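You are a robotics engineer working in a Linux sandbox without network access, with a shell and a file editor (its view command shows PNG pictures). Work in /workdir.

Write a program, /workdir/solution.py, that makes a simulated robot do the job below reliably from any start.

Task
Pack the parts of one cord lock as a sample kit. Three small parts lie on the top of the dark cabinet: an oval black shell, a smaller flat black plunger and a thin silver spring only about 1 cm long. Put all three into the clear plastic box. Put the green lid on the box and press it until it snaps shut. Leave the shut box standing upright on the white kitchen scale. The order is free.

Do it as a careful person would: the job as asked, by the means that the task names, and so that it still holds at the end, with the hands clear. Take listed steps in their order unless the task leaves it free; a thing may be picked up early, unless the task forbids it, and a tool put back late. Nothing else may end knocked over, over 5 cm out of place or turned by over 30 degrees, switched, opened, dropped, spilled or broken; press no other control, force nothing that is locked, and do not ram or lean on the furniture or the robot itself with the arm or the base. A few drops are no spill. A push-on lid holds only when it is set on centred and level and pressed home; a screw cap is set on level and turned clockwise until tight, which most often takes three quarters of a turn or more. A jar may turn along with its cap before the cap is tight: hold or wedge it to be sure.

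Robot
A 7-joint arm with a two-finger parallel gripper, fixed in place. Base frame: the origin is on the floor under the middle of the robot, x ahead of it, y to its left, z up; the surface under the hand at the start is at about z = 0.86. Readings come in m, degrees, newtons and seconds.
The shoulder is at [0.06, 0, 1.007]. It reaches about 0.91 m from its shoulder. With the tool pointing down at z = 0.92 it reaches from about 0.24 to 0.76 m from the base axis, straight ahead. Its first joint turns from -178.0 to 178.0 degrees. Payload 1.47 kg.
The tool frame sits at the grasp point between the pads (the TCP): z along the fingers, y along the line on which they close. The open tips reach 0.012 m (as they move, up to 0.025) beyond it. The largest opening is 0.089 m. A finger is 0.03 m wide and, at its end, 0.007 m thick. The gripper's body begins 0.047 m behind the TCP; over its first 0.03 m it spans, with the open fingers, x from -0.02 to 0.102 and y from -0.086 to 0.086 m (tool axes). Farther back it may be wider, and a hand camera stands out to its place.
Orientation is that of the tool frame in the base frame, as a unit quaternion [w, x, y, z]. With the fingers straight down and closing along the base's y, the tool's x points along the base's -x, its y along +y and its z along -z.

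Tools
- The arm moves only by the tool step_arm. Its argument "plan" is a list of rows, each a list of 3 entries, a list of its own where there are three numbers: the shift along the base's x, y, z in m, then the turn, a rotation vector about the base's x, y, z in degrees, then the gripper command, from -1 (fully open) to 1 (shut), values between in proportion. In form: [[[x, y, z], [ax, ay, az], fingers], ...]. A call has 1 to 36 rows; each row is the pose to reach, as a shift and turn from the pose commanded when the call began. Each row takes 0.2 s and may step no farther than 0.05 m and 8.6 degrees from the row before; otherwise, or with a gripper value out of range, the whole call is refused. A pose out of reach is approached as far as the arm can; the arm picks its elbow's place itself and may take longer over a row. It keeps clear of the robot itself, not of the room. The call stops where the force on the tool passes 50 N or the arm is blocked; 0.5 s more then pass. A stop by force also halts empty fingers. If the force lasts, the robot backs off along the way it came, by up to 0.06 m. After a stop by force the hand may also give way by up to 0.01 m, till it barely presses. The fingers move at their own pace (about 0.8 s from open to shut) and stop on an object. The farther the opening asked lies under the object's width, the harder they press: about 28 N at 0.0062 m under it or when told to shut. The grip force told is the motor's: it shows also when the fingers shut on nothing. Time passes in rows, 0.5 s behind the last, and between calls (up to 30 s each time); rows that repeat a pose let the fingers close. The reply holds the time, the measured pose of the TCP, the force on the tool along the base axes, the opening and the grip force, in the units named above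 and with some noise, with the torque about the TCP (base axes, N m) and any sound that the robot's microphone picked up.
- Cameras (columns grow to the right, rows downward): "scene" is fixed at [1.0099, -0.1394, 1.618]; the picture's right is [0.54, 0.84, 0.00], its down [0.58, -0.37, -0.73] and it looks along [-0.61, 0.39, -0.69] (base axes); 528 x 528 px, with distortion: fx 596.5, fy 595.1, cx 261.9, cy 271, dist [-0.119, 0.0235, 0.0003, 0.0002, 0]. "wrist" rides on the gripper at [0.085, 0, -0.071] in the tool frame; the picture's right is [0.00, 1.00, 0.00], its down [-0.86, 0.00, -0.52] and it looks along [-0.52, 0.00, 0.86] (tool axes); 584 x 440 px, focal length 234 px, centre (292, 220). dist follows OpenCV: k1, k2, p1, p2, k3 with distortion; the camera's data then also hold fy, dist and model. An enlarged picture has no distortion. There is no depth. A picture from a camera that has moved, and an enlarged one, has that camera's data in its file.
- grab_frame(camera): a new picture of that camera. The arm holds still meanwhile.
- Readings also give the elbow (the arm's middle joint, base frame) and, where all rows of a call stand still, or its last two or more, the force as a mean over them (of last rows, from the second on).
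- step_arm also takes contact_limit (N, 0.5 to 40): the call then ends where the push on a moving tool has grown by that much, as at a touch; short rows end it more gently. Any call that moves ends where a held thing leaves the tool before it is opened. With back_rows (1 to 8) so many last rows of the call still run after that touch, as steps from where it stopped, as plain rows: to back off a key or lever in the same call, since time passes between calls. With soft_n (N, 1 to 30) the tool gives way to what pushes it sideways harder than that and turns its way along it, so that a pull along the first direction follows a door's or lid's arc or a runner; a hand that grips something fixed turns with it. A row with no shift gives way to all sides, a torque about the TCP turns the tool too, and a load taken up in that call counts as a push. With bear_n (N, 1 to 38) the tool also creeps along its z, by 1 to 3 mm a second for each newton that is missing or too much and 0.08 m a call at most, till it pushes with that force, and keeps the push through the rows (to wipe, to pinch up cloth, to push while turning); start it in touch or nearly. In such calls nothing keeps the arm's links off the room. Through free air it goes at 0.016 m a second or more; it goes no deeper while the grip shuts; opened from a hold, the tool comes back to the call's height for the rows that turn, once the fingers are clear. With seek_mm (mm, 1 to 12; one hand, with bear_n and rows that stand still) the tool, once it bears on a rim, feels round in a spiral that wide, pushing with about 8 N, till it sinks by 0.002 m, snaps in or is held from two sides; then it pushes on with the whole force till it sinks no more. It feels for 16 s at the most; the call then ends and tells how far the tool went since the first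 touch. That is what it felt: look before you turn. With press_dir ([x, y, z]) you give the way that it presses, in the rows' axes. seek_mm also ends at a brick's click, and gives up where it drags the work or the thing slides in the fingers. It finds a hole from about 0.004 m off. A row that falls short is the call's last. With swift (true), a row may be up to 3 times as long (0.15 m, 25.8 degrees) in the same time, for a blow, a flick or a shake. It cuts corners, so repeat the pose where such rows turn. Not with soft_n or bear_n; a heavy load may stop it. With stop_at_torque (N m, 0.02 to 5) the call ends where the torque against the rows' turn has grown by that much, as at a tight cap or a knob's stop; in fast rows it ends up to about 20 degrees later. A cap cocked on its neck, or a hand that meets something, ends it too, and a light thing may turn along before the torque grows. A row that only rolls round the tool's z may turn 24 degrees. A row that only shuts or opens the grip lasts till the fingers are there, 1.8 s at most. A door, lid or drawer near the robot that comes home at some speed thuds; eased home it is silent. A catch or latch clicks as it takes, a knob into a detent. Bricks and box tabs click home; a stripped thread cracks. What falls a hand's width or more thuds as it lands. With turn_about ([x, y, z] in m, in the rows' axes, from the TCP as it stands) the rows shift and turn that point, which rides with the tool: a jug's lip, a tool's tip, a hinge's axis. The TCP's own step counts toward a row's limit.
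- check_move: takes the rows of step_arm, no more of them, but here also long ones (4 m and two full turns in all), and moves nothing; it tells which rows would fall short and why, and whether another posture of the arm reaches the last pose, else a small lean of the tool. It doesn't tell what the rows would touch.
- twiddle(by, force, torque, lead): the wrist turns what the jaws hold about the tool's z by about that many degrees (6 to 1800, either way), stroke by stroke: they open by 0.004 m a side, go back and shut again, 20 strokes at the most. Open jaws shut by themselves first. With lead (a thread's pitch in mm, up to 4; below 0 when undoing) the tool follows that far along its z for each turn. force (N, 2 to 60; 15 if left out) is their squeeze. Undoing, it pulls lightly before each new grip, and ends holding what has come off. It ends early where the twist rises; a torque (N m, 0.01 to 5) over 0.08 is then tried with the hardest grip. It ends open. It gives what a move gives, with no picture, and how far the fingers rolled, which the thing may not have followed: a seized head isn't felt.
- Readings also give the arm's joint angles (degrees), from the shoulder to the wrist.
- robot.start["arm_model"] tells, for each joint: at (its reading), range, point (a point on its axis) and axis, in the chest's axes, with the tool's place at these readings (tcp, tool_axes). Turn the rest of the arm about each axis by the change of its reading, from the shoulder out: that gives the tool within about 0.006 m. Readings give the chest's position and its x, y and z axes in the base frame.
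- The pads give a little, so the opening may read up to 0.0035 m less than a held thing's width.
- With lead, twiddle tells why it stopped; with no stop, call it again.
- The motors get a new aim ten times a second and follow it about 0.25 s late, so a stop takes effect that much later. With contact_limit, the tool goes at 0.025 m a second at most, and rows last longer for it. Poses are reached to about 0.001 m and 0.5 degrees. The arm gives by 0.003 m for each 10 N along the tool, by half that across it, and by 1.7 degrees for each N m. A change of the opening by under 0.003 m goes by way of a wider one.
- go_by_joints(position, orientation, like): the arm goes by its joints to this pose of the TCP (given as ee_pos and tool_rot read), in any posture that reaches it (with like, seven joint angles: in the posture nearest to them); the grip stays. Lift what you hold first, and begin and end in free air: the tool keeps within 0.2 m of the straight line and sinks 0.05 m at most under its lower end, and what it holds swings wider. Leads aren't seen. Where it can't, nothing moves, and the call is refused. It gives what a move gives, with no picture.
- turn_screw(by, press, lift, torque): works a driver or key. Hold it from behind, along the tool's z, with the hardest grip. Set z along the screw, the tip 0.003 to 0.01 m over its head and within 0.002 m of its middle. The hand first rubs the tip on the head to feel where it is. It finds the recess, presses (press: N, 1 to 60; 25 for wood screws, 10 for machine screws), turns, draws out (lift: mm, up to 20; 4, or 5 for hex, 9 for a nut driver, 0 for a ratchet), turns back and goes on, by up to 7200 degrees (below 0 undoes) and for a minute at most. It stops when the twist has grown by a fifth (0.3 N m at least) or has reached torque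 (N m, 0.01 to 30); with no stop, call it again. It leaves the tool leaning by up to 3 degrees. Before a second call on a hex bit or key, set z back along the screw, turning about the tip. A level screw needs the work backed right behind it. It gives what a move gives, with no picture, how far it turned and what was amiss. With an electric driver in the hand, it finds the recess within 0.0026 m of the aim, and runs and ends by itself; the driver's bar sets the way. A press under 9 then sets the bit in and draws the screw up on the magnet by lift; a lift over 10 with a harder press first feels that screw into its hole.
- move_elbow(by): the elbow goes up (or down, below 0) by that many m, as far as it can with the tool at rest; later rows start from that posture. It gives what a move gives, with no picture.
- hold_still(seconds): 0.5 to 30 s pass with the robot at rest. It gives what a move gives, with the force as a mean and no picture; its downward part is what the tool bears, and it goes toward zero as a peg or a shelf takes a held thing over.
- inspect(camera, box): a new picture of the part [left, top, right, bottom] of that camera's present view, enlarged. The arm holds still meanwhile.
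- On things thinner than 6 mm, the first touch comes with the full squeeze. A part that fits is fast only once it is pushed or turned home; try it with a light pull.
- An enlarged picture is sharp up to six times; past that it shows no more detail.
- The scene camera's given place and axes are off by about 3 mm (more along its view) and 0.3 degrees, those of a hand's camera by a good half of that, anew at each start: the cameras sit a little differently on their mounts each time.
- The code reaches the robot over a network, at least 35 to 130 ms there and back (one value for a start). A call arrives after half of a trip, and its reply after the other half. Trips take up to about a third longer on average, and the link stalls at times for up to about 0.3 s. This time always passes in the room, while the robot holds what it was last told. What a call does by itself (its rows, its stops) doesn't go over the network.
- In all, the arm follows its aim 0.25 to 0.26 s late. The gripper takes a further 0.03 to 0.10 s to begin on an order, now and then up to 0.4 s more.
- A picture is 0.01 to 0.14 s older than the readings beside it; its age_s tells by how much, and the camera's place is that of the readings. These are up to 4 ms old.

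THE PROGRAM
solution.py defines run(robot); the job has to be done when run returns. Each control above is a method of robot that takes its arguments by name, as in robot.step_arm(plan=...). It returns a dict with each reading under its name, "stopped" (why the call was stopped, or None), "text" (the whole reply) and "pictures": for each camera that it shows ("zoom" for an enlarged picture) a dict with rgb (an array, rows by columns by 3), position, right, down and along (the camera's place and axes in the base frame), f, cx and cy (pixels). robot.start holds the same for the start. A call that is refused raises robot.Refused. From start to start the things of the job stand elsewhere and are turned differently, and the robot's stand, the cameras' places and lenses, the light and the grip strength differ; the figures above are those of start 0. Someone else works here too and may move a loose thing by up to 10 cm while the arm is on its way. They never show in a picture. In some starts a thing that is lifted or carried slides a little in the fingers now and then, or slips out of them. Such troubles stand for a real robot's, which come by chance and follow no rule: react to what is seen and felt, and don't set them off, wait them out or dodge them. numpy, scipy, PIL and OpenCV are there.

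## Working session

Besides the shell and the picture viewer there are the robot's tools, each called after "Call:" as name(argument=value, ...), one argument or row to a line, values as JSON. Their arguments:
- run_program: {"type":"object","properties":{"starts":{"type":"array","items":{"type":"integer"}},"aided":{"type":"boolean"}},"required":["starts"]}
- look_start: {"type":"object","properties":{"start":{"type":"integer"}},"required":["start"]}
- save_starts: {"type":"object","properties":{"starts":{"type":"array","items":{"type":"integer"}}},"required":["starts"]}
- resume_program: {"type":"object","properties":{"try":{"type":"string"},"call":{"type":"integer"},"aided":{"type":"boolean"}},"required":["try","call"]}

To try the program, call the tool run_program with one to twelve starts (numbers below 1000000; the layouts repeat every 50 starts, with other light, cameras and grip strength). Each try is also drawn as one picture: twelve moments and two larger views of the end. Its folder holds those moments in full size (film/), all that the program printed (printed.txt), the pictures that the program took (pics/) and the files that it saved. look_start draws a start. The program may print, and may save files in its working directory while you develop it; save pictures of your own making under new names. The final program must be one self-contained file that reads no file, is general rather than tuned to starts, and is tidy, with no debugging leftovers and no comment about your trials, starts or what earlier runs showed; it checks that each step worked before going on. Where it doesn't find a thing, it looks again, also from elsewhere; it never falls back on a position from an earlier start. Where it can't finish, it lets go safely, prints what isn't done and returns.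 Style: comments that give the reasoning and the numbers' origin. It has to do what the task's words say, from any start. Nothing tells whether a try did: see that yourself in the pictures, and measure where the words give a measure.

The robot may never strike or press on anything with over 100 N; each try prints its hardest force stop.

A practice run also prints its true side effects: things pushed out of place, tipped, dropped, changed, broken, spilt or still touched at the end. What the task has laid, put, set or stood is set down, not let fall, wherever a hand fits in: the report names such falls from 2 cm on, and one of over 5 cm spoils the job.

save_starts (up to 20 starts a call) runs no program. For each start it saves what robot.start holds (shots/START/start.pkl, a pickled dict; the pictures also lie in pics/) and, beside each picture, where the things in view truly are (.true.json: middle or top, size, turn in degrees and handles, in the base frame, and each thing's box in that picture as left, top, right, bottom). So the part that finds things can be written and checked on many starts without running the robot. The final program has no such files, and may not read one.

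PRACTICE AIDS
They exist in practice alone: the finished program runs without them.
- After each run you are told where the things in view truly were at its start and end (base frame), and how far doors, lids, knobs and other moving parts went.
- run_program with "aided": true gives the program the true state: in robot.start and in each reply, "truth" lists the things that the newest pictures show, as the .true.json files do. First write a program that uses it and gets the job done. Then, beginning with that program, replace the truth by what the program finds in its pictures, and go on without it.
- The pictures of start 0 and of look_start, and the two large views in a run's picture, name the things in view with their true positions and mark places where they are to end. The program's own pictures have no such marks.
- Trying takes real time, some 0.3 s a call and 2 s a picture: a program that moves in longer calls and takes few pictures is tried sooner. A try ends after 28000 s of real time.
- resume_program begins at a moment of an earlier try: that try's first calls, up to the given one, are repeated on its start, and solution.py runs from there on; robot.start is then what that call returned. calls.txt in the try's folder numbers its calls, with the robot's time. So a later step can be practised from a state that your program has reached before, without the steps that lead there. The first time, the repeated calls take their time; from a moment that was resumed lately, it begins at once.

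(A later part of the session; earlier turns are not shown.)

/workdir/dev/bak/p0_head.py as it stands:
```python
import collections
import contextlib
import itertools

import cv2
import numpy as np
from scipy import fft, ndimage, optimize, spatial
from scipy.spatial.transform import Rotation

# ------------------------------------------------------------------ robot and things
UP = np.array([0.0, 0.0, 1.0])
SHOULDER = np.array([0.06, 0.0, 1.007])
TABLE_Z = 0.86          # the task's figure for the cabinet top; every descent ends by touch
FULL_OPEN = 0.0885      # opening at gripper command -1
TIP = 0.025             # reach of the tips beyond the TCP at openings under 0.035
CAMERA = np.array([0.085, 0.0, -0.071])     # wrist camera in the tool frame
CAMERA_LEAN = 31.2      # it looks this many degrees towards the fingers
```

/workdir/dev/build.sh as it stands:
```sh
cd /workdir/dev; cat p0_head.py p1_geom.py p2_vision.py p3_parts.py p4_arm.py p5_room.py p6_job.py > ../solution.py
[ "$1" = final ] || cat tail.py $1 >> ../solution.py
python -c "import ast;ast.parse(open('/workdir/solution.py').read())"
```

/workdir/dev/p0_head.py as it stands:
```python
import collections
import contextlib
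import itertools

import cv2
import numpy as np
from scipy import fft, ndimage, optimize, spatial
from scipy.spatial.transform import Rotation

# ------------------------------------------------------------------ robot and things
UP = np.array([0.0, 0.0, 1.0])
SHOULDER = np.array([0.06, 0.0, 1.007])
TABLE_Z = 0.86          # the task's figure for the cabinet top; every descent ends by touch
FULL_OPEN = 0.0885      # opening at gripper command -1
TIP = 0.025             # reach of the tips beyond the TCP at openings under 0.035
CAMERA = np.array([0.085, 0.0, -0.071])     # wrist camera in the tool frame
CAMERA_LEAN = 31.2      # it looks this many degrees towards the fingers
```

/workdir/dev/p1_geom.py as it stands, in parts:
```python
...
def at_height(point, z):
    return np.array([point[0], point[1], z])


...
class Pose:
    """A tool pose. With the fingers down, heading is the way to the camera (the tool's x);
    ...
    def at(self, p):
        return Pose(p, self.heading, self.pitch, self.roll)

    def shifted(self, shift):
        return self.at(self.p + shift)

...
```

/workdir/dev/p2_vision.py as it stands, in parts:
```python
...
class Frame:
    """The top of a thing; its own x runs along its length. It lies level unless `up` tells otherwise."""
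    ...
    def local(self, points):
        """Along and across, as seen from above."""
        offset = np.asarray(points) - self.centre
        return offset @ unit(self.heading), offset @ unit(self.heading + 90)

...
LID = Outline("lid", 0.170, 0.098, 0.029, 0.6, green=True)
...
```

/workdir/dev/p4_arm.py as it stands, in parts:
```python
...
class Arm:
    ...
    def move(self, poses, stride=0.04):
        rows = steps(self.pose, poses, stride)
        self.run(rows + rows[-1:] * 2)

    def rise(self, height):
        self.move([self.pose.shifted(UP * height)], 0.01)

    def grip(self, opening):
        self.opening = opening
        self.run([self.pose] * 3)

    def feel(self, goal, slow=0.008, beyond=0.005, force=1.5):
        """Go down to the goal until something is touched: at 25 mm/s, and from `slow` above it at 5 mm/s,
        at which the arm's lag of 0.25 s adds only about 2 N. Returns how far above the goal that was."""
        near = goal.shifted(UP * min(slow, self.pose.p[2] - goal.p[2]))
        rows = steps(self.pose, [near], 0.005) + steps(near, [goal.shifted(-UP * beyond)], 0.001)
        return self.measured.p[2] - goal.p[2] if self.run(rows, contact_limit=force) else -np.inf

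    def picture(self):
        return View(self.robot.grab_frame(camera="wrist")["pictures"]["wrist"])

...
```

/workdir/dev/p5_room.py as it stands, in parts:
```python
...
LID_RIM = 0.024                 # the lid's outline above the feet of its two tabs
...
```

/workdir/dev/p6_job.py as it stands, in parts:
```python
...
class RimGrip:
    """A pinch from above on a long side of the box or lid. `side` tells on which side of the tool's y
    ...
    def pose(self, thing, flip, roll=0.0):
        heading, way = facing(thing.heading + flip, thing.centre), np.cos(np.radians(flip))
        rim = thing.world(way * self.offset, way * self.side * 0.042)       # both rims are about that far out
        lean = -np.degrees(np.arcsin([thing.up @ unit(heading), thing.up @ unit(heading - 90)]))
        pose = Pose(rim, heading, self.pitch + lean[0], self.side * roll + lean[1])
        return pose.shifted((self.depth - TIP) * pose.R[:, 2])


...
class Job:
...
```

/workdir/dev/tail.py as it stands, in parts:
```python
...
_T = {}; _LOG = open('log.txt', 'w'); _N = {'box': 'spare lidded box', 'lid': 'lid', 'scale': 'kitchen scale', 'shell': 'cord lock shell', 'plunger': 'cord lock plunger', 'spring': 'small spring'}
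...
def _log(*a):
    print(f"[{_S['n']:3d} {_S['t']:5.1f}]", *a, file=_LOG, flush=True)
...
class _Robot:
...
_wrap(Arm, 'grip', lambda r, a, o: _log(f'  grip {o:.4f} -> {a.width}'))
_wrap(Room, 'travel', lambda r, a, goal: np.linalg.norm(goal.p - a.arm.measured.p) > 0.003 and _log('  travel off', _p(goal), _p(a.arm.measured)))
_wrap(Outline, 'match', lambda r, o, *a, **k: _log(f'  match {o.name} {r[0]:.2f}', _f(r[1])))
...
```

```bash
cd /workdir/dev && cat p6_job.py
```

```text
# ------------------------------------------------------------------ the job
class RimGrip:
    """A pinch from above on a long side of the box or lid. `side` tells on which side of the tool's y
    the thing lies, `offset` how far the hand is from the middle of that side, `depth` how far down the tips go."""

    def __init__(self, side, depth, pitch=0.0, offset=0.0):
        self.side, self.pitch, self.offset = side, pitch, offset
        self.depth = depth + 0.015 * np.tan(np.radians(abs(pitch)))

    def pose(self, thing, flip, roll=0.0):
        heading, way = facing(thing.heading + flip, thing.centre), np.cos(np.radians(flip))
        rim = thing.world(way * self.offset, way * self.side * 0.042)       # both rims are about that far out
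        lean = -np.degrees(np.arcsin([thing.up @ unit(heading), thing.up @ unit(heading - 90)]))
        pose = Pose(rim, heading, self.pitch + lean[0], self.side * roll + lean[1])
        return pose.shifted((self.depth - TIP) * pose.R[:, 2])


def corners(thing, height):
    """Points all over the top and the foot of a thing."""
    top = thing.grid(0.05)
    return np.vstack([top, top - thing.up * height])


def strain(pose):
    return abs(pose.heading - azimuth(pose.p))


class Job:
    SAG = 6.0       # degrees by which the box hangs when held by one tapered wall
    SLOTS = {"shell": -0.025, "spring": 0.0, "plunger": 0.025}      # along the box; leaves room for the fingers

    def __init__(self, robot):
        self.arm = Arm(robot)
        self.room = Room(self.arm)
        self.way_back = None        # the pose that puts the held thing back on the cabinet
        self.lid_loose = False      # whether the lid may have been left on top of something
        self.tried = []             # all grips so far
        self.released = set()       # parts let go of on the box's floor
        self.packed = set()
        self.on_scale = False
        self.looked_under_lid = False

    # -------------------------------------------------------------- taking and leaving
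    def cheapest(self, name, choices):
        """Choices are (cost, grip pose, ...). A grip much like an earlier one costs more, so that a second try differs."""
        if not choices:
            raise Mishap(f"the {name} is out of reach")

        def cost(choice):
            return choice[0] + 25 * sum(flat_distance(old.p, choice[1].p) < 0.015
                                        and np.linalg.norm(old.turn_to(choice[1])) < 20 for old in self.tried)

        return min(choices, key=cost)[1:]

    def holds(self, name):
        """The lid's rim reads 12 mm, the box's 7 mm, and the parts 10 to 23 mm; empty fingers read 0."""
        if not 0.003 < self.arm.width < 0.03:
            raise Mishap(f"the fingers do not hold the {name}")

    def release(self, opening, rise):
        self.arm.grip(opening)
        self.room.leave()
        self.arm.rise(rise)

    def let_go(self):
        """After a mishap: put back whatever is still held, and lift the hand clear."""
        arm, room = self.arm, self.room
        if room.held is not None:
            with contextlib.suppress(Mishap):
                self.holds("load")
                room.travel(self.way_back.shifted(UP * 0.02))
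            with contextlib.suppress(Mishap):       # down by touch, also if the way back was barred
                self.holds("load")
                foot = arm.pose.world(room.load)[:, 2].min()
                arm.feel(arm.pose.shifted(UP * (TABLE_Z - foot)), slow=0.025, beyond=DROOP + 0.012)
        room.leave()
        with contextlib.suppress(Mishap):
            arm.grip(min(arm.width + 0.01, FULL_OPEN))
        with contextlib.suppress(Mishap):
            arm.rise(max(1.0 - arm.pose.p[2], 0.01))

    # -------------------------------------------------------------- the box
    def box_goal(self):
        """Crosswise on the front half of the pan, where the hand has room from the wall.
        It is shifted and turned towards the robot only if the lid could not be put on otherwise."""
        pan = self.room.pan
        options = [Frame(pan.world(x, y) + UP * BOX_RIM, pan.heading + turn, BOX.length, BOX.width)
                   for turn in (0, 8, -8, 15, -15) for x in (0, 0.012, -0.012) for y in (-0.02, -0.027, -0.034)]
        return next((goal for spare in (0.02, 0.015, 0.01, 0.005) for goal in options if self.lid_grips(goal, spare)),
                    options[0])

    def move_box(self, box):
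        """Take it by a wall, near the middle: farther along, its weight slowly twists it in the fingers."""
        arm, room, goal = self.arm, self.room, self.box_goal()
        choices = []
        for side, flip, end, pitch, offset in itertools.product(
                (1, -1), (0, 180), (0, 180), range(-10, 46, 5), (0, 0.01, -0.01, 0.02, -0.02)):
            grip = RimGrip(side, 0.021, pitch, offset)
            place = grip.pose(goal, end, self.SAG)
            if not room.allows(place.shifted(UP * 0.03)):
                continue
            for roll in np.arange(self.SAG, 37, 5):
                pick = grip.pose(box, flip, roll)
                if room.allows(pick.shifted(UP * 0.015)):
                    cost = abs(pitch) + 2 * roll + 1500 * abs(offset) + 0.1 * (strain(pick) + strain(place))
                    choices.append((cost, pick, place, grip.pose(box, flip, self.SAG)))
                    break
        pick, place, level = self.cheapest("box", choices)
        arm.opening = 0.035
        room.travel(pick.shifted(-0.055 * pick.R[:, 2]))
        room.check_unmoved(BOX, arm.picture())
        self.tried.append(pick)
        if arm.run(steps(arm.pose, [pick], 0.005), contact_limit=3):
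            raise Mishap("the fingers met something above the box")
        arm.grip(0.0)
        self.holds("box")
        room.take("box", level, corners(box, BOX_RIM + DROOP))
        self.way_back = pick
        arm.rise(0.015)
        room.travel(place.shifted(UP * (DROOP + 0.015)), wary=True)
        self.holds("box")
        # If one end lands first, 6 N turn the box level in the fingers. The next look tells how it stands.
        arm.feel(place, slow=0.025, beyond=0.008, force=6)
        self.release(0.03, 0.04)

    # -------------------------------------------------------------- the parts
    def contents(self, box):
        floor = box.centre - UP * (BOX_RIM - BOX_FLOOR - 0.003)
        view = self.room.look(floor, 0.22, 0.06)
        parts = find_parts(view, floor, 0.1, on_wood=False)
        return {part.kind for part in parts if box.covers(part.centre, -0.012)}

    def part_grips(self, part, skews):
        """Free poses with the fingertips on the cabinet either side of the part, each with its cost and opening.
        `skews` gives the cost of each angle to a grip across it. A pitched hand stands on one corner
        of each tip, so it grips near that corner."""
        room, choices = self.room, []
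        ground = at_height(part.centre, TABLE_Z)
        leans = [(0, slide) for slide in (0, 0.006, -0.006, 0.01, -0.01)]
        leans += [(pitch, -np.sign(pitch) * min(0.004 + 0.0005 * abs(pitch), 0.0125))
                  for pitch in (6, 12, 18, 24, 30, 36, 42, -6, -12)]
        for flip, sign, skew, spare, (pitch, slide) in itertools.product((0, 180), (1, -1), skews, (0.016, 0.009), leans):
            opening = unit(skew) @ (part.width, part.length, 0) + spare
            pose = Pose(ground, facing(part.heading + flip + sign * skew, ground), pitch)
            pose = pose.shifted(-pose.R @ [slide, 0, TIP])
            pose = pose.shifted(UP * (TABLE_Z - pose.world(hull(opening))[:, 2].min()))
            if room.allows(pose.shifted(UP * 0.012)) and room.fits(pose, opening, 0.001, part.kind):
                cost = (skews[skew] + pitch ** 2 / 20 + abs(pitch) + 0.05 * strain(pose) - 1000 * spare + 500 * abs(slide)
                        + sum(20 for margin in (0.004, 0.008) if not room.fits(pose, opening, margin, part.kind)))
                choices.append((cost, pose, opening))
        return choices

    def straddle(self, part, pose, opening):
        self.arm.opening = opening
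        self.room.travel(pose.shifted(UP * 0.045))
        self.tried.append(pose)
        if abs(self.arm.feel(pose)) > 0.0025:
            raise Mishap(f"the fingers did not come down beside the {part.kind}")

    def slide_out(self, part):
        """Where there is no room to grip a part, cage it loosely between the fingers and slide it into the open."""
        arm, room, choices = self.arm, self.room, []
        for (cost, pose, opening), way in itertools.product(self.part_grips(part, {0: 0, 20: 0, 40: 5, 60: 15}), (1, -1)):
            for length in np.arange(0.02, 0.2, 0.02):
                shift = way * length * pose.R[:, 1]
                end = pose.shifted(shift)
                if not (room.allows(end.shifted(UP * 0.012)) and room.fits(end, part.width + 0.003, 0.001, part.kind)):
                    break
                if room.in_the_open(part.centre + shift):
                    choices.append((cost + 200 * length, pose, opening, shift))
                    break
        pose, opening, shift = self.cheapest(part.kind, choices)
        self.straddle(part, pose, opening)
        arm.grip(part.width + 0.003)
        if arm.run(steps(arm.pose, [arm.pose.shifted(shift + UP * 0.0003)] * 3, 0.005), contact_limit=5):
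            raise Mishap(f"the {part.kind} could not be slid out")
        room.things[part.kind] = part.moved(part.centre + shift, pose.heading)
        arm.rise(0.04)

    def slot(self, box, kind):
        """The pose that has the held part on the box's floor. Only along the box is there room for the knuckles."""
        floor = box.world(np.sign(box.along @ self.room.cabinet.along) * self.SLOTS[kind]) - UP * (BOX_RIM - BOX_FLOOR)
        heading = azimuth(floor) + wrap(box.heading + 90 - azimuth(floor), 180)
        for pitch in (8, 12, 16, 20):
            pose = Pose(floor, heading, pitch)
            pose = pose.shifted(-pose.R @ [-0.004, 0, TIP] + UP * 0.011 * np.sin(np.radians(pitch)))
            if self.room.allows(pose.shifted(UP * 0.075)):
                return pose
        raise Mishap("the inside of the box is out of reach")

    def pack(self, part):
        arm, room, kind = self.arm, self.room, part.kind
        slot = self.slot(room.things["box"], kind)
        # The spring must be taken squarely by its ends: the pads ride over its 3 mm of round, or shoot it away.
        choices = self.part_grips(part, {90: 0, 83: 15} if kind == "spring" else {0: 0, 15: 16, 30: 30, 50: 40, 90: 24})
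        if not choices:
            self.slide_out(part)
            return
        pick, opening = self.cheapest(kind, choices)
        self.straddle(part, pick, opening)
        arm.grip(0.0)
        self.holds(kind)
        room.take(kind, arm.pose, corners(part, 0.003))
        self.way_back = pick
        arm.rise(0.012)
        room.travel(slot.shifted(UP * 0.075))
        self.holds(kind)
        if not -0.004 < arm.feel(slot, slow=0.012) < 0.012:
            raise Mishap(f"the {kind} did not come down on the box's floor")
        self.release(arm.width + 0.007, 0.075)
        self.released.add(kind)

    # -------------------------------------------------------------- the lid
    def lid_grips(self, box, spare=0.003):
        """The ways in which an upright hand can hold the lid over this box, and push it from the same side."""
        ways = []
        for grip, end in itertools.product((RimGrip(1, 0.001), RimGrip(-1, 0.001)), (0, 180)):
            pose = grip.pose(box.raised(LID_SEAT + 0.026), end)
            if all(self.room.allows(pose.shifted(-grip.side * back * pose.R[:, 1]), spare=spare) for back in (0, 0.023)):
                ways.append((grip, end))
        return ways

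    def lid_choice(self, lid, box):
        choices = []
        for (grip, end), flip, roll in itertools.product(self.lid_grips(box), (0, 180), range(0, 26, 5)):
            pick = grip.pose(lid, flip, roll)
            if self.room.allows(pick.shifted(UP * 0.02), spare=0.005):
                tight = not self.room.fits(pick, 0.03, 0.005, "lid")
                cost = 100 * tight + 4 * roll + 0.2 * (strain(pick) + strain(grip.pose(box, end)))
                choices.append((cost, pick, grip, flip, roll, end))
        return self.cheapest("lid", choices)[1:]

    def take_lid(self, lid, grip, flip, roll, depth=LID_RIM):
        """Pinch the raised rim. It stands only 4 mm over the recess, so the inner finger first touches down in that."""
        arm, room = self.arm, self.room
        pick, was_shut = grip.pose(lid, flip, roll), arm.snapped
        arm.opening = 0.03
        room.travel(pick.shifted(UP * 0.04))
        room.check_unmoved(LID, arm.picture())
        self.tried.append(pick)
        if abs(arm.feel(pick, slow=0.012, beyond=0.012)) > 0.012:
            raise Mishap("the inner finger did not come down on the lid")
        # If it drags on that floor, or meets the rim before the outer finger does, the lid rocks on its tabs
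        # and ducks away. The small move inwards also frees the joints, which would swallow a bare rise of 0.7 mm.
        arm.move([arm.pose.shifted(UP * (0.0007 + 0.00016 * roll) + 0.003 * grip.side * pick.R[:, 1])])
        arm.grip(0.0)
        self.holds("lid")
        if arm.snapped and not was_shut:
            raise Mishap("the lid has snapped shut at the touch")
        room.take("lid", grip.pose(lid, flip), corners(lid, depth))
        self.way_back, self.lid_loose = pick, True
        arm.rise(0.012)

    def move_lid(self, lid, goal):
        """Carry the lid and set it down by touch. If it lies on the box, that may come along."""
        arm, depth = self.arm, min(lid.centre[2] - TABLE_Z, BOX_RIM + LID_SEAT)
        grip, flip, roll, end = self.lid_choice(lid, goal.raised(-LID_SEAT))
        self.take_lid(lid, grip, flip, roll, depth)
        place, above = grip.pose(goal, end), max(TABLE_Z + depth - goal.centre[2], 0.0) + 0.02
        self.room.travel(place.shifted(UP * above), wary=arm.snapped)
        self.holds("lid")
        height = arm.feel(place, slow=above, beyond=0.012)
        if height < -0.012:
            raise Mishap("the lid did not come down")
        arm.snapped |= height > 0.035       # a lid that bears the box is shut
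        self.release(0.024, 0.02)

    def lay_lid_aside(self, lid):
        goal = next((place for place in self.room.free_places(lid) if len(self.lid_grips(place, 0.02)) > 2), None)
        if goal is None:
            raise Mishap("there is no room for the lid")
        self.move_lid(lid, goal)

    def fetch_lid(self, box):
        room = self.room
        # Box and lid in hand are measured with the hand turned the same way, so the camera's mounting error cancels.
        grip, _, _, end = self.lid_choice(room.things.get("lid") or room.locate(LID)[0], box)
        box, _ = room.locate(BOX, 0.25, grip.pose(box, end).heading)
        if not room.stands_on_pan(box):
            raise Mishap("the box has been moved")
        lid, _ = room.locate(LID)
        grip, flip, roll, end = self.lid_choice(lid, box)
        self.take_lid(lid, grip, flip, roll)
        self.put_lid(box, grip, end)

    def put_lid(self, box, grip, end):
        """The skirt clears the box's flange by 0.5 mm a side, less than the arm can aim. So the lid is laid
        on 2 mm towards the hand, where its near side sinks over the flange, and is then pushed home."""
        arm, room = self.arm, self.room
        seat = grip.pose(box.raised(LID_SEAT), end)
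        room.travel(seat.shifted(UP * 0.026))
        self.holds("lid")
        share, held = LID.refine(arm.picture(), room.carried())
        if share < 0.35:
            raise Mishap("the lid has shifted in the fingers")
        turned = Pose(seat.p, arm.measured.heading + wrap(box.heading - held.heading, 180))
        seat = turned.at(at_height(box.centre - turned.R @ arm.measured.local(held.centre), seat.p[2]))
        inward = grip.side * unit(box.heading + end - 90)
        # A tab that lands on an end of the box stops the lid 18 mm high; the skirt stops it 9 mm high.
        for along in (0.0, 0.0014, -0.0014, 0.0028, -0.0028, 0.0042, -0.0042):
            goal = seat.shifted(along * box.along - 0.002 * inward)
            arm.move([arm.pose.at(at_height(arm.pose.p, seat.p[2] + 0.024)), goal.shifted(UP * 0.024)], 0.003)
            height = arm.feel(goal, slow=0.024)
            self.holds("lid")
            if height < 0.0135:
                break
        if not -0.004 < height < 0.0135:
            raise Mishap("the lid did not go down over the box")
        self.release(0.022, 0.02 - height)
        if height > 0.004:
            self.push_lid(box, inward)
        room.things["lid"] = held.moved(box.centre + UP * LID_SEAT, box.heading)
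        self.press_lid(room.things["lid"])

    def push_lid(self, box, inward):
        """Push the near skirt with the back of the shut fingers (7 mm thick) until the far skirt drops
        off the flange. The last 3 mm, which cover all errors, just slide the box along."""
        arm = self.arm
        touch = arm.pose.at(box.centre - (LID.width / 2 + 0.007) * inward + UP * (TIP + 0.001))
        start = touch.shifted(-0.009 * inward)
        arm.opening = 0.0
        arm.move([start.at(at_height(start.p, arm.pose.p[2]))], 0.01)
        if arm.run(steps(arm.pose, [start], 0.004), contact_limit=2):
            raise Mishap("the lid does not lie where it was put")
        arm.run(steps(start, [touch.shifted(0.003 * inward)] * 3, 0.001), contact_limit=4)
        arm.move([start, start.shifted(UP * 0.025)], 0.006)

    def press_lid(self, lid):
        """Press the middle with shut fingers, first gently; 30 N is well within what a kitchen scale bears."""
        arm, room = self.arm, self.room
        headings = sorted(azimuth(lid.centre) + np.arange(-100, 101, 20), key=lambda h: abs(h - arm.pose.heading))
        poses = [Pose(lid.centre, heading, pitch) for pitch in (0, 6, 12, 18) for heading in headings]
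        poses = [pose.shifted(-pose.R @ [-0.015 * np.sign(pose.pitch), 0, TIP]) for pose in poses]
        pose = next((pose for pose in poses if room.allows(pose.shifted(UP * 0.02), 0.0)), None)
        if pose is None:
            raise Mishap("the lid is out of reach")
        arm.opening = 0.0
        room.travel(pose.shifted(UP * 0.02))
        for force in (12, 30):
            arm.feel(pose, beyond=0.02, force=force)
            arm.move([pose.shifted(UP * 0.012)], 0.005)
            if arm.snapped:
                return
        raise Mishap("the lid did not snap")

    # -------------------------------------------------------------- the order of work
    def step(self):
        """Look at the state of things and do what is next. True once all is done. The box goes on the scale
        first: there it is within easy reach, and the parts show against the white."""
        room = self.room
        if not room.surveyed:
            room.survey()
        if room.pan is None:
            room.measure_pan()
        if self.arm.snapped:
            room.things.pop("box", None)        # from now on the lid stands for both
            lid, view = room.locate(LID)
            room.check_scale(view)
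            self.on_scale = room.stands_on_pan(lid.raised(-LID_SEAT))
            if not self.on_scale:
                self.move_lid(lid, self.box_goal().raised(LID_SEAT))
            return self.on_scale
        if self.lid_loose:
            lid, _ = room.locate(LID)
            if lid.highest > TABLE_Z + LID_RIM + 0.01:
                self.lay_lid_aside(lid)
                return False
            self.lid_loose = False
        box, view = room.locate(BOX, 0.27)
        if room.pan.covers(box.centre, 0.03):
            room.check_scale(view)
        self.on_scale = room.stands_on_pan(box)
        if not self.on_scale or not self.lid_grips(box):
            self.move_box(box)
            return False
        self.packed = self.contents(box)
        missing = [kind for kind in PARTS if kind not in self.packed]
        part = room.locate_part(missing) if missing else None
        if part is not None:
            self.pack(part)
        elif self.released.issuperset(missing):     # they were let go of in the box and lie nowhere else
            self.packed.update(missing)
            self.fetch_lid(box)
        elif not self.looked_under_lid:     # it stands on two tabs, so a part fits under it
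            self.lay_lid_aside(room.locate(LID)[0])
            self.looked_under_lid = True
        else:
            raise Mishap("a part was not found")
        return False

    def left_to_do(self):
        left = [f"the {kind} is not in the box" for kind in PARTS if kind not in self.packed]
        return left + ["the lid is not shut"] * (not self.arm.snapped) + ["the box is not on the scale"] * (not self.on_scale)


def run(robot):
    job, mishaps = Job(robot), collections.Counter()
    for _ in range(30):     # six steps do the job; the rest are for mishaps
        try:
            if job.step():
                print("Done: the three parts are in the shut box, which stands on the scale.")
                return
        except Mishap as mishap:
            print(f"Going on from a fresh look, since {mishap}.")
            job.let_go()
            mishaps[str(mishap)] += 1
            if mishaps[str(mishap)] == 3:       # no chance any more: perhaps the room was seen wrongly
                job.room.surveyed = False
            elif mishaps[str(mishap)] == 7:
                break
    print(f"Not done: {'; '.join(job.left_to_do())}.")
```

```bash
cd /workdir/dev && sed -i "s/_wrap(Room, 'travel', lambda r, a, goal: /_wrap(Room, 'travel', lambda r, a, goal, **k: /" tail.py && bash build.sh && grep -n "'travel'" tail.py | cut -c1-80
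```

```text
45:_wrap(Room, 'travel', lambda r, a, goal, **k: np.linalg.norm(goal.p - a.arm.m
```

Call:
run_program(
  starts=[9],
  aided=true,
)

```text
start 9: the program ran to its end; ended at 492 s after 262 calls; force stops 0; side effects: none; picture: runs/041_start9/film.png
truly, at the start (base frame, m): cord lock shell middle [0.465, 0.236, 0.863], turned 61.0 degrees; spare lidded box middle [0.502, 0.464, 0.89], turned -178.0 degrees; kitchen scale pan top [0.269, 0.508, 0.878], turned 0.0 degrees; kitchen scale tare button middle [0.324, 0.404, 0.879], slid to -0.0 (shut 0.0, open 0.002); kitchen scale middle [0.269, 0.49, 0.869], turned 0.0 degrees; lid middle [0.579, 0.2, 0.878], turned 90.0 degrees
truly, at the end (base frame, m): cord lock shell middle [0.252, 0.491, 0.885], turned 91.0 degrees; spare lidded box middle [0.275, 0.487, 0.908], turned -179.0 degrees; cord lock plunger middle [0.3, 0.491, 0.884], turned 91.0 degrees; kitchen scale pan top [0.269, 0.508, 0.878], turned 0.0 degrees; lid middle [0.387, 0.568, 0.916], turned 37.0 degrees; kitchen scale middle [0.269, 0.49, 0.869], turned 0.0 degrees; kitchen scale tare button middle [0.324, 0.404, 0.879], slid to -0.0 (shut 0.0, open 0.002)
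truly, parts that move: kitchen scale tare button slides from 0 (shut) to 2 (open) mm: -0 at the start, -0 to -0 on the way, -0 at the end; left cabinet drawer slides from 0 (shut) to 320 (open) mm: 0 at the start, 0 to 0 on the way, 0 at the end; middle cabinet drawer slides from 0 (shut) to 320 (open) mm: 0 at the start, 0 to 0 on the way, 0 at the end; right cabinet drawer slides from 0 (shut) to 320 (open) mm: 0 at the start, 0 to 0 on the way, 0 at the end
Not done: the lid is not shut.
```

```bash
cd /workdir && cut -c1-170 runs/041_start9/log.txt | grep -v "match\|refine" | tail -90
```

```text
[141 283.9]   parts [plunger (0.5469,0.2490,0.8630) h112.2 17.7x12.9 err along 1.0 across -0.3 yaw 0.2 t]
[143 287.1]   parts [plunger (0.5457,0.2479,0.8630) h110.0 17.3x12.8 err along 0.4 across 1.3 yaw -2.0 t]
[143 287.1] PACK plunger
[143 287.1]   part_grip (0.5457,0.2479,0.8850) h110.0 p0.0 r0.0 open 0.029 skew -0
[145 296.8]   feel -0.2 xy err 0.6 at (0.5455,0.2485,0.8848) h109.8 p-0.1 r-0.1 w 0.0292
[146 298.4]   grip 0.0000 -> 0.0115
[149 311.4]   feel 0.9 xy err 0.6 at (0.2990,0.4885,0.9087) h90.0 p8.0 r-0.0 w 0.0115
[150 312.8]   grip 0.0185 -> 0.0187
[153 317.8]   CHECK scale
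[155 320.1] contents {'plunger', 'spring', 'shell'}
[155 320.1] FETCH_LID 
[161 330.8]   CHECK lid
[162 335.7]   feel -0.2 xy err 0.6 at (0.3690,0.2395,0.9078) h90.2 p0.1 r-0.2 w 0.0303
[164 338.5]   grip 0.0000 -> 0.0119
[165 339.9] PUT_LID 
[166 342.3]   STOP stopped in row 10: the held thing left the tool; the commanded pose is now the measured one
[166 342.3] MISHAP the arm stopped in row 10: the held thing left the tool
[166 342.3] LET_GO 
[166 342.3] MISHAP the fingers do not hold the load
[166 342.3] MISHAP the fingers do not hold the load
[167 343.7]   grip 0.0100 -> 0.0102
[174 353.2]   CHECK scale
[176 355.5] contents {'plunger', 'spring', 'shell'}
[176 355.5] FETCH_LID 
[182 365.8]   CHECK lid
[183 370.6]   feel 0.0 xy err 0.4 at (0.3654,0.2931,0.9080) h76.4 p0.0 r-0.0 w 0.03
[185 373.4]   grip 0.0000 -> 0.0121
[186 374.8] PUT_LID 
[190 383.9]   feel 17.9 xy err 0.4 at (0.2756,0.5340,0.9864) h0.1 p-0.0 r0.3 w 0.0121
[192 388.1]   feel 18.0 xy err 0.4 at (0.2767,0.5334,0.9865) h0.1 p0.1 r0.3 w 0.0121
[193 390.3]   STOP stopped in row 6: the held thing left the tool; the commanded pose is now the measured one
[193 390.3] MISHAP the arm stopped in row 6: the held thing left the tool
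[193 390.3] LET_GO 
[193 390.3] MISHAP the fingers do not hold the load
[193 390.3] MISHAP the fingers do not hold the load
[194 391.7]   grip 0.0100 -> 0.01
[197 396.3] LAY_LID_ASIDE 
[197 396.3] MOVE_LID 
[199 400.8]   CHECK lid
[200 405.0]   feel 2.2 xy err 0.5 at (0.2735,0.4688,0.9798) h0.1 p-0.1 r10.3 w 0.0299
[202 407.9]   grip 0.0000 -> 0.0121
[204 411.5]   STOP stopped in row 9: the held thing left the tool; the commanded pose is now the measured one
[204 411.5] MISHAP the arm stopped in row 9: the held thing left the tool
[204 411.5] LET_GO 
[204 411.5] MISHAP the fingers do not hold the load
[204 411.5] MISHAP the fingers do not hold the load
[205 412.9]   grip 0.0101 -> 0.01
[210 419.3] LAY_LID_ASIDE 
[210 419.3] MOVE_LID 
[210 419.3] MISHAP the lid is out of reach
[210 419.3] LET_GO 
[211 421.4]   grip 0.0200 -> 0.0201
[214 424.2] LAY_LID_ASIDE 
[214 424.2] MOVE_LID 
[214 424.2] MISHAP the lid is out of reach
[214 424.2] LET_GO 
[215 426.1]   grip 0.0301 -> 0.0301
[218 428.8] LAY_LID_ASIDE 
[218 428.8] MOVE_LID 
[218 428.8] MISHAP the lid is out of reach
[218 428.8] LET_GO 
[219 430.7]   grip 0.0401 -> 0.0401
[222 435.7] cabinet (0.6700,0.3800,0.8600) h-0.5 920.0x520.0
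[226 441.7] cabinet (0.6650,0.3800,0.8600) h-0.8 920.0x520.0
[226 441.7] clutter 0.92 638 [(25, -10), (25, -5), (30, -10), (30, -5), (35, -15), (35, -10), (35, -5), (40, -15), (40, -10), (40, -5), (45, -15), (45, -10), (45, -5)]
[238 460.3] MISHAP the scale was not found
[238 460.3] LET_GO 
[239 461.9]   grip 0.0885 -> 0.0888
[248 475.6] LAY_LID_ASIDE 
[248 475.6] MOVE_LID 
[248 475.6] MISHAP the lid is out of reach
[248 475.6] LET_GO 
[249 477.3]   grip 0.0885 -> 0.0888
[252 480.1] LAY_LID_ASIDE 
[252 480.1] MOVE_LID 
[252 480.1] MISHAP the lid is out of reach
[252 480.1] LET_GO 
[253 481.8]   grip 0.0885 -> 0.0888
[256 484.6] LAY_LID_ASIDE 
[256 484.6] MOVE_LID 
[256 484.6] MISHAP the lid is out of reach
[256 484.6] LET_GO 
[257 486.2]   grip 0.0885 -> 0.0888
[260 489.0] LAY_LID_ASIDE 
[260 489.0] MOVE_LID 
[260 489.0] MISHAP the lid is out of reach
[260 489.0] LET_GO 
[261 490.8]   grip 0.0885 -> 0.0888
[262 491.9] PRINT Not done: the lid is not shut.
[262 491.9] END real 419
```

View /workdir/runs/041_start9/film.png

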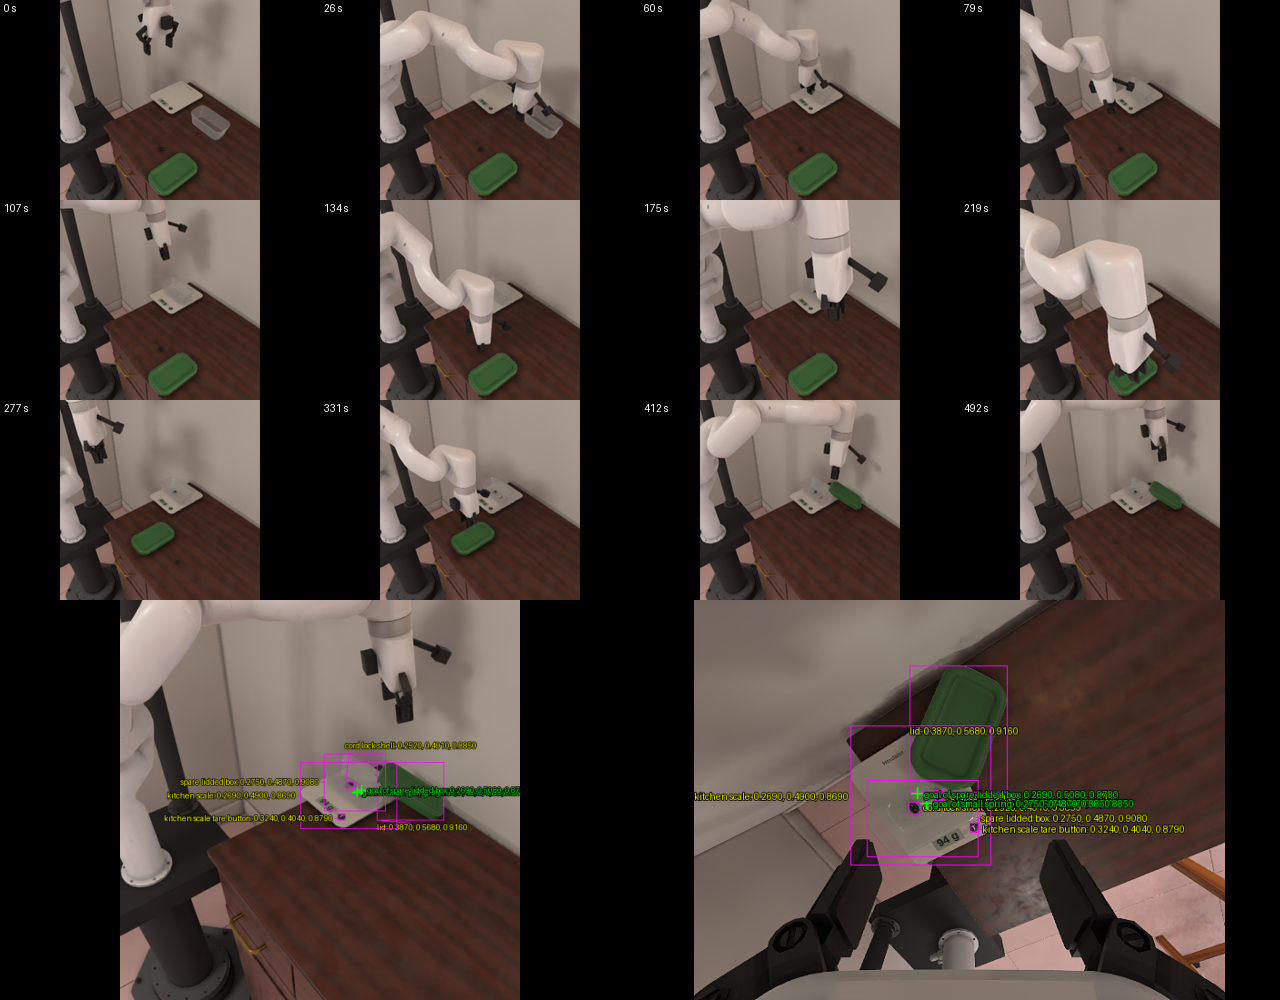

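```bash
cd /workdir && cut -c1-150 runs/041_start9/log.txt | grep -v "match\|refine\|parts" | head -52; echo; for d in runs/03[0-9]_start* runs/02[5-9]_start*; do n=$(grep -c "PUT_LID" $d/log.txt 2>/dev/null); m=$(grep -c "STOP.*left the tool" $d/log.txt 2>/dev/null); [ "$m" != 0 ] && echo -n "$(basename $d):$n/$m "; done
```

```text
[  3   6.6] cabinet (0.6650,0.3800,0.8600) h-1.0 920.0x520.0
[  7  13.7] cabinet (0.6650,0.3800,0.8600) h-0.8 920.0x520.0
[  7  13.7] clutter 0.92 635 [(25, -10), (25, -5), (30, -10), (30, -5), (35, -10), (35, -5), (40, -15), (40, -10), (40, -5), (45, -15), (45, -10), (45
[ 11  20.4] MOVE_BOX 
[ 12  24.9]   TRUTH moved spare lidded box [0.502, 0.464, 0.89] -> [0.532, 0.511, 0.89] -178.0 0
[ 13  24.9]   CHECK box
[ 13  24.9] MISHAP the box has been moved
[ 13  24.9] LET_GO 
[ 14  26.4]   grip 0.0453 -> 0.0454
[ 17  31.0] MOVE_BOX 
[ 19  35.1]   CHECK box
[ 21  39.6]   grip 0.0000 -> 0.0071
[ 25  60.2]   feel 0.0 xy err 0.3 at (0.2724,0.4449,0.9420) h0.2 p0.0 r-6.3 w 0.0071
[ 26  61.8]   grip 0.0300 -> 0.0299
[ 29  66.9]   CHECK scale
[ 31  69.2] contents set()
[ 37  79.4] PACK spring
[ 37  79.4]   part_grip (0.3841,0.3344,0.8850) h1.4 p0.0 r0.0 open 0.029 skew -90
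[ 39  87.3]   feel -0.1 xy err 0.2 at (0.3843,0.3344,0.8849) h1.5 p-0.0 r0.1 w 0.029
[ 40  89.3]   grip 0.0000 -> 0.0121
[ 43 100.9]   feel 1.0 xy err 0.4 at (0.2717,0.4885,0.9088) h89.9 p8.2 r-0.1 w 0.0121
[ 44 102.3]   grip 0.0191 -> 0.0187
[ 47 107.3]   CHECK scale
[ 49 109.5] contents {'spring'}
[ 57 122.9] PACK shell
[ 57 122.9]   part_grip (0.4637,0.2356,0.8850) h60.3 p0.0 r0.0 open 0.032 skew 0
[ 59 131.2]   feel -0.2 xy err 0.6 at (0.4642,0.2360,0.8848) h60.3 p0.1 r-0.1 w 0.0316
[ 60 132.8]   grip 0.0000 -> 0.0149
[ 63 145.7]   feel 1.3 xy err 0.3 at (0.2491,0.4879,0.9091) h90.0 p7.8 r-0.2 w 0.0143
[ 64 147.1]   grip 0.0213 -> 0.021
[ 67 152.1]   CHECK scale
[ 69 154.3] contents {'spring', 'shell'}
[119 240.9] LAY_LID_ASIDE 
[119 240.9] MOVE_LID 
[121 245.1]   CHECK lid
[122 249.8]   feel 0.0 xy err 0.4 at (0.5361,0.2007,0.9080) h89.8 p-0.1 r-0.1 w 0.0304
[124 252.5]   grip 0.0000 -> 0.012
[127 262.3]   feel 0.4 xy err 0.8 at (0.3685,0.2396,0.9084) h89.8 p-0.1 r-0.1 w 0.012
[128 263.7]   grip 0.0240 -> 0.0238
[133 271.6]   CHECK scale
[135 273.9] contents {'spring', 'shell'}
[143 287.1] PACK plunger
[143 287.1]   part_grip (0.5457,0.2479,0.8850) h110.0 p0.0 r0.0 open 0.029 skew -0
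[145 296.8]   feel -0.2 xy err 0.6 at (0.5455,0.2485,0.8848) h109.8 p-0.1 r-0.1 w 0.0292
[146 298.4]   grip 0.0000 -> 0.0115
[149 311.4]   feel 0.9 xy err 0.6 at (0.2990,0.4885,0.9087) h90.0 p8.0 r-0.0 w 0.0115
[150 312.8]   grip 0.0185 -> 0.0187
[153 317.8]   CHECK scale
[155 320.1] contents {'plunger', 'spring', 'shell'}
[155 320.1] FETCH_LID 
[161 330.8]   CHECK lid
[162 335.7]   feel -0.2 xy err 0.6 at (0.3690,0.2395,0.9078) h90.2 p0.1 r-0.2 w 0.0303

030_start15:/ 031_start9:/ 032_start18:1/1 032_start22:1/1 032_start5:2/2 038_start0:0/3 025_start0:/ 026_start0:/ 027_start0:0/1 027_start1:0/1 027_start2:2/1 027_start5:0/1 029_start15:0/1 029_start2:1/2 
```

```bash
cd /workdir && sed -n '160,206p' runs/041_start9/calls.txt | cut -c1-200; cat dev/x_lid.py
```

```text
160 330.8 s step_arm
161 330.9 s grab_frame
162 335.7 s step_arm
163 336.9 s step_arm
164 338.5 s step_arm
165 339.9 s step_arm
166 342.3 s step_arm
167 343.7 s step_arm
168 345.8 s step_arm
169 348.2 s step_arm
170 348.3 s inspect
171 350.4 s step_arm
172 350.5 s inspect
173 353.2 s step_arm
174 353.3 s inspect
175 355.5 s step_arm
176 355.6 s inspect
177 358.9 s step_arm
178 359.0 s inspect
179 362.3 s step_arm
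180 362.4 s inspect
181 365.8 s step_arm
182 365.9 s grab_frame
183 370.6 s step_arm
184 371.8 s step_arm
185 373.4 s step_arm
186 374.8 s step_arm
187 379.6 s step_arm
188 379.7 s grab_frame
189 381.3 s step_arm
190 383.9 s step_arm
191 385.6 s step_arm
192 388.1 s step_arm
193 390.3 s step_arm
194 391.7 s step_arm
195 392.9 s step_arm
196 396.3 s step_arm
197 396.4 s inspect
198 400.8 s step_arm
199 400.9 s grab_frame
200 405.0 s step_arm
201 406.2 s step_arm
202 407.9 s step_arm
203 409.3 s step_arm
204 411.5 s step_arm
205 412.9 s step_arm
206 414.1 s step_arm

def _variants(robot):
    robot = _Robot(robot); job = Job(robot); arm, room = job.arm, job.room
    def lid():
        arm.picture(); t = _T['lid']
        return Frame(at_height(t['centre'], TABLE_Z + LID_RIM), t['yaw'], LID.length, LID.width)
    def state(tag):
        tag == 'lifted' and arm.picture(); t = _T['lid']; _log('   RES', tag, 'w', arm.width, t['centre'], t['tilt'], t['foot_top_z'], 'z', round(arm.measured.p[2], 4))
    arm.opening = 0.03
    arm.rise(0.02)
    h0 = arm.pose.heading
    for rise, bias in VARIANTS:
        asks=[0.0]
        L = lid(); flip = 180 * round((h0 - L.heading) / 180)
        side = np.sign((L.centre - arm.pose.p) @ arm.pose.R[:, 1])
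        pick = RimGrip(side, 0.001).pose(L, flip)
        arm.move([pick.shifted(UP * 0.012)], 0.01)
        arm.feel(pick, slow=0.012, beyond=0.012)
        arm.move([arm.pose.shifted(UP * rise + side * bias * pick.R[:, 1])], 0.01)
        _log('VARIANT', rise, bias, L.centre.round(3))
        for a in asks:
            arm.grip(a); state(f'ask {a}')
        if arm.width > 0.008:
            try:
                z = arm.pose; arm.rise(0.02); state('lifted'); arm.feel(z, slow=0.01)
            except Mishap: pass
        arm.grip(0.03); arm.rise(0.02)
VARIANTS = [(r, b) for r in (-0.0002, 0.0003, 0.0008, 0.0014) for b in (-0.003, 0.002, 0.006)]
run = _variants
```

```bash
cd /workdir && for d in runs/027_start2 runs/029_start2 runs/032_start5 runs/032_start18 runs/032_start22 runs/029_start15 runs/027_start0 runs/027_start1 runs/027_start5; do echo "== $d"; grep -B2 "STOP.*left the tool" $d/log.txt | cut -c1-100; done; ls runs | sed 's/_.*//' | uniq -c | tail -22 | tr '\n' ' '
```

```text
== runs/027_start2
[358 748.6]   grip 0.0000 -> 0.0122
[358 748.6] PUT_LID 
[360 751.6]   STOP stopped in row 5: the held thing left the tool; the commanded pose is now the mea
== runs/029_start2
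[ 32  68.2]   feel -0.1 xy err 0.7 at (0.3449,-0.4411,0.8849) h-44.7 p-0.0 r-0.1 w 0.0299
[ 33  69.8]   grip 0.0000 -> 0.012
[ 35  73.2]   STOP stopped in row 7: the held thing left the tool; the commanded pose is now the mea
--
[101 217.4]   grip 0.0000 -> 0.0122
[101 217.4] PUT_LID 
[103 223.2]   STOP stopped in row 19: the held thing left the tool; the commanded pose is now the me
== runs/032_start5
[ 56 128.6]   feel 0.2 xy err 0.4 at (0.0368,0.5521,0.8852) h120.3 p-0.0 r0.2 w 0.029
[ 57 130.2]   grip 0.0000 -> 0.0118
[ 59 139.7]   STOP stopped in row 36: the held thing left the tool; the commanded pose is now the me
--
[209 452.5]   grip 0.0000 -> 0.0119
[210 454.0] PUT_LID 
[211 456.4]   STOP stopped in row 9: the held thing left the tool; the commanded pose is now the mea
== runs/032_start18
[ 32  71.5]   feel 0.2 xy err 0.6 at (0.3780,0.3444,0.8852) h126.1 p-0.1 r0.1 w 0.0292
[ 33  72.9]   grip 0.0000 -> 0.0121
[ 35  79.3]   STOP stopped in row 22: the held thing left the tool; the commanded pose is now the me
== runs/032_start22
[116 218.5]   feel -0.1 xy err 1.5 at (0.7369,0.4610,0.8889) h5.9 p36.0 r0.1 w 0.0321
[117 220.1]   grip 0.0000 -> 0.0149
[119 224.0]   STOP stopped in row 10: the held thing left the tool; the commanded pose is now the me
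== runs/029_start15
[ 27  51.1]   refine box 0.71 (0.5901,0.6027,0.9254) h2.0 162.0x90.0  err along -11.1 across -5.9 ya
[ 29  55.6]   grip 0.0000 -> 0.0074
[ 31  58.9]   STOP stopped in row 7: the held thing left the tool; the commanded pose is now the mea
== runs/027_start0
[  7  14.4] MOVE_BOX 
[ 10  24.0]   grip 0.0000 -> 0.0071
[ 12  28.8]   STOP stopped in row 15: the held thing left the tool; the commanded pose is now the me
== runs/027_start1
[ 23  51.4]   feel -0.2 xy err 0.5 at (0.3122,0.1626,0.8848) h57.2 p0.1 r-0.1 w 0.0291
[ 24  52.9]   grip 0.0000 -> 0.012
[ 27  64.4]   STOP stopped in row 23: the held thing left the tool; the commanded pose is now the me
== runs/027_start5
[  7  15.3] MOVE_BOX 
[ 10  25.1]   grip 0.0000 -> 0.0074
[ 12  30.2]   STOP stopped in row 16: the held thing left the tool; the commanded pose is now the me
      1 020       1 021       1 022       1 023       1 024       1 025       1 026       8 027       8 028      12 029       1 030       1 031      12 032       4 033       1 034       1 035       1 036       1 037       1 038       1 039      12 040       1 041 
```

```bash
cd /workdir/dev && cat > x_carry.py <<'EOF'

def _variants(robot):
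    robot = _Robot(robot); job = Job(robot); arm, room = job.arm, job.room
    def lid():
        arm.picture(); t = _T['lid']
        return Frame(at_height(t['centre'], TABLE_Z + LID_RIM), t['yaw'], LID.length, LID.width)
    def state(tag):
        arm.picture(); t = _T['lid']; _log('   RES', tag, 'w', arm.width, 'in tool', (arm.measured.local(t['centre']) * 1000).round(1), t['tilt'])
    arm.opening = 0.03
    home = np.array([0.42, 0.26, 0])
    arm.move([Pose([0.38, 0.24, 1.05], 90)])
    for k in range(10):
        L = lid(); flip = 180 * round((90 - L.heading) / 180)
        pick = RimGrip(1, 0.001).pose(L, flip)
        arm.move([pick.shifted(UP * 0.03)])
        arm.feel(pick, slow=0.012, beyond=0.012)
        arm.move([arm.pose.shifted(UP * 0.0007 + 0.003 * pick.R[:, 1])], 0.01)
        arm.grip(0.0)
        _log('CARRY', k)
        try:
            z = arm.pose; arm.rise(0.012); state('lifted')
            for dx in (0.2, 0.0, 0.2):
                arm.move([z.at([0.38 + dx, 0.24, z.p[2] + 0.06])], 0.02); state('carried')
            arm.move([z.at([0.4, 0.24, z.p[2] + 0.02])], 0.02); state('carried')
            arm.feel(z.at([0.4, 0.24, z.p[2]]), slow=0.01)
        except Mishap: pass
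        arm.grip(0.03); arm.rise(0.06)
run = _variants
EOF
sed -i 's/^run = _variants/_run = None; run = _variants/' x_carry.py; bash build.sh x_carry.py
```

```text
(no output)
```

Call:
resume_program(
  try="041_start9",
  call=155,
  aided=true,
)

```text
start 9: the program ran to its end; ended at 548 s after 141 calls; force stops 0; side effects: none; picture: runs/042_start9/film.png
truly, at the start (base frame, m): cord lock shell middle [0.465, 0.236, 0.863], turned 61.0 degrees; spare lidded box middle [0.502, 0.464, 0.89], turned -178.0 degrees; kitchen scale pan top [0.269, 0.508, 0.878], turned 0.0 degrees; kitchen scale tare button middle [0.324, 0.404, 0.879], slid to -0.0 (shut 0.0, open 0.002); kitchen scale middle [0.269, 0.49, 0.869], turned 0.0 degrees; lid middle [0.579, 0.2, 0.878], turned 90.0 degrees
truly, at the end (base frame, m): cord lock shell middle [0.25, 0.492, 0.885], turned 91.0 degrees; spare lidded box middle [0.275, 0.487, 0.908], turned -180.0 degrees; cord lock plunger middle [0.299, 0.491, 0.884], turned 91.0 degrees; small spring middle [0.274, 0.493, 0.883], turned 90.0 degrees; kitchen scale pan top [0.269, 0.508, 0.878], turned 0.0 degrees; lid middle [0.514, 0.239, 0.878], turned 88.0 degrees; middle cabinet drawer middle [0.67, 0.282, 0.735], slid to 0.0 (shut 0.0, open 0.32); kitchen scale tare button middle [0.324, 0.404, 0.879], slid to -0.0 (shut 0.0, open 0.002); left cabinet drawer middle [0.376, 0.282, 0.735], slid to 0.0 (shut 0.0, open 0.32); kitchen scale middle [0.269, 0.49, 0.869], turned 0.0 degrees
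truly, parts that move: kitchen scale tare button slides from 0 (shut) to 2 (open) mm: -0 at the start, -0 to -0 on the way, -0 at the end; left cabinet drawer slides from 0 (shut) to 320 (open) mm: 0 at the start, 0 to 0 on the way, 0 at the end; middle cabinet drawer slides from 0 (shut) to 320 (open) mm: 0 at the start, 0 to 0 on the way, 0 at the end
```

```bash
cd /workdir && grep "CARRY\|RES\|STOP" runs/042_start9/log.txt | cut -c1-100
```

```text
[  6 331.1] CARRY 0
[  8 332.5]    RES lifted w 0.0123 in tool [-0.3 43.2 30.9] 0
[  9 334.8]   STOP stopped in row 9: the held thing left the tool; the commanded pose is now the mea
[ 16 347.2] CARRY 1
[ 18 348.6]    RES lifted w 0.0122 in tool [-0.6 43.1 29.8] 0
[ 20 351.4]    RES carried w 0.0122 in tool [-1.  42.4 31.2] 0
[ 22 354.7]    RES carried w 0.0122 in tool [-0.5 43.1 30.6] 0
[ 23 357.9]   STOP stopped in row 13: the held thing left the tool; the commanded pose is now the me
[ 30 370.6] CARRY 2
[ 32 372.0]    RES lifted w 0.0119 in tool [-0.6 42.6 30.3] 0
[ 34 373.7]    RES carried w 0.0119 in tool [-0.2 42.7 30.7] 0
[ 35 376.8]   STOP stopped in row 12: the held thing left the tool; the commanded pose is now the me
[ 42 389.4] CARRY 3
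[ 44 390.8]    RES lifted w 0.0123 in tool [-0.4 43.2 30.6] 0
[ 46 393.5]    RES carried w 0.0123 in tool [-0.2 42.5 29.9] 0
[ 47 395.2]   STOP stopped in row 6: the held thing left the tool; the commanded pose is now the mea
[ 54 407.5] CARRY 4
[ 56 408.9]    RES lifted w 0.0116 in tool [ 0.5 43.2 29.5] 0
[ 58 411.0]    RES carried w 0.0116 in tool [ 1.1 43.  29.7] 0
[ 60 414.2]    RES carried w 0.0116 in tool [ 0.9 42.6 30.1] 0
[ 62 417.3]    RES carried w 0.0116 in tool [ 0.9 43.1 29.9] 0
[ 64 420.4]    RES carried w 0.0116 in tool [ 0.7 42.4 29.5] 0
[ 72 435.8] CARRY 5
[ 74 437.1]    RES lifted w 0.0118 in tool [-0.2 42.7 29.8] 0
[ 76 440.2]    RES carried w 0.0118 in tool [ 0.3 42.5 29.9] 0
[ 78 443.3]    RES carried w 0.0118 in tool [-0.6 42.6 29.5] 0
[ 80 446.4]    RES carried w 0.0118 in tool [-0.6 43.2 29.1] 0
[ 82 449.5]    RES carried w 0.0118 in tool [ 0.3 43.  29.4] 0
[ 90 465.6] CARRY 6
[ 92 466.9]    RES lifted w 0.012 in tool [ 0.1 42.7 30.6] 0
[ 94 470.0]    RES carried w 0.012 in tool [-0.1 42.5 30.1] 0
[ 96 473.1]    RES carried w 0.012 in tool [ 0.2 42.6 29.9] 0
[ 98 476.2]    RES carried w 0.012 in tool [ 0.1 42.7 30.7] 0
[100 479.2]    RES carried w 0.012 in tool [-0.2 42.2 30.9] 0
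[108 494.9] CARRY 7
[110 496.3]    RES lifted w 0.0121 in tool [ 0.7 42.8 30.6] 0
[111 498.3]   STOP stopped in row 7: the held thing left the tool; the commanded pose is now the mea
[118 510.9] CARRY 8
[120 512.2]    RES lifted w 0.0121 in tool [ 0.5 43.1 30.7] 0
[122 515.1]    RES carried w 0.0121 in tool [ 0.1 42.6 30.3] 0
[124 518.4]    RES carried w 0.0121 in tool [ 0.5 42.5 30.2] 0
[126 521.6]    RES carried w 0.0121 in tool [ 0.1 42.4 30.6] 0
[128 524.7]    RES carried w 0.0121 in tool [-0.2 43.3 30.9] 0
[136 540.1] CARRY 9
[138 541.5]    RES lifted w 0.0123 in tool [-0.6 43.  29.9] 0
[139 544.0]   STOP stopped in row 10: the held thing left the tool; the commanded pose is now the me
```

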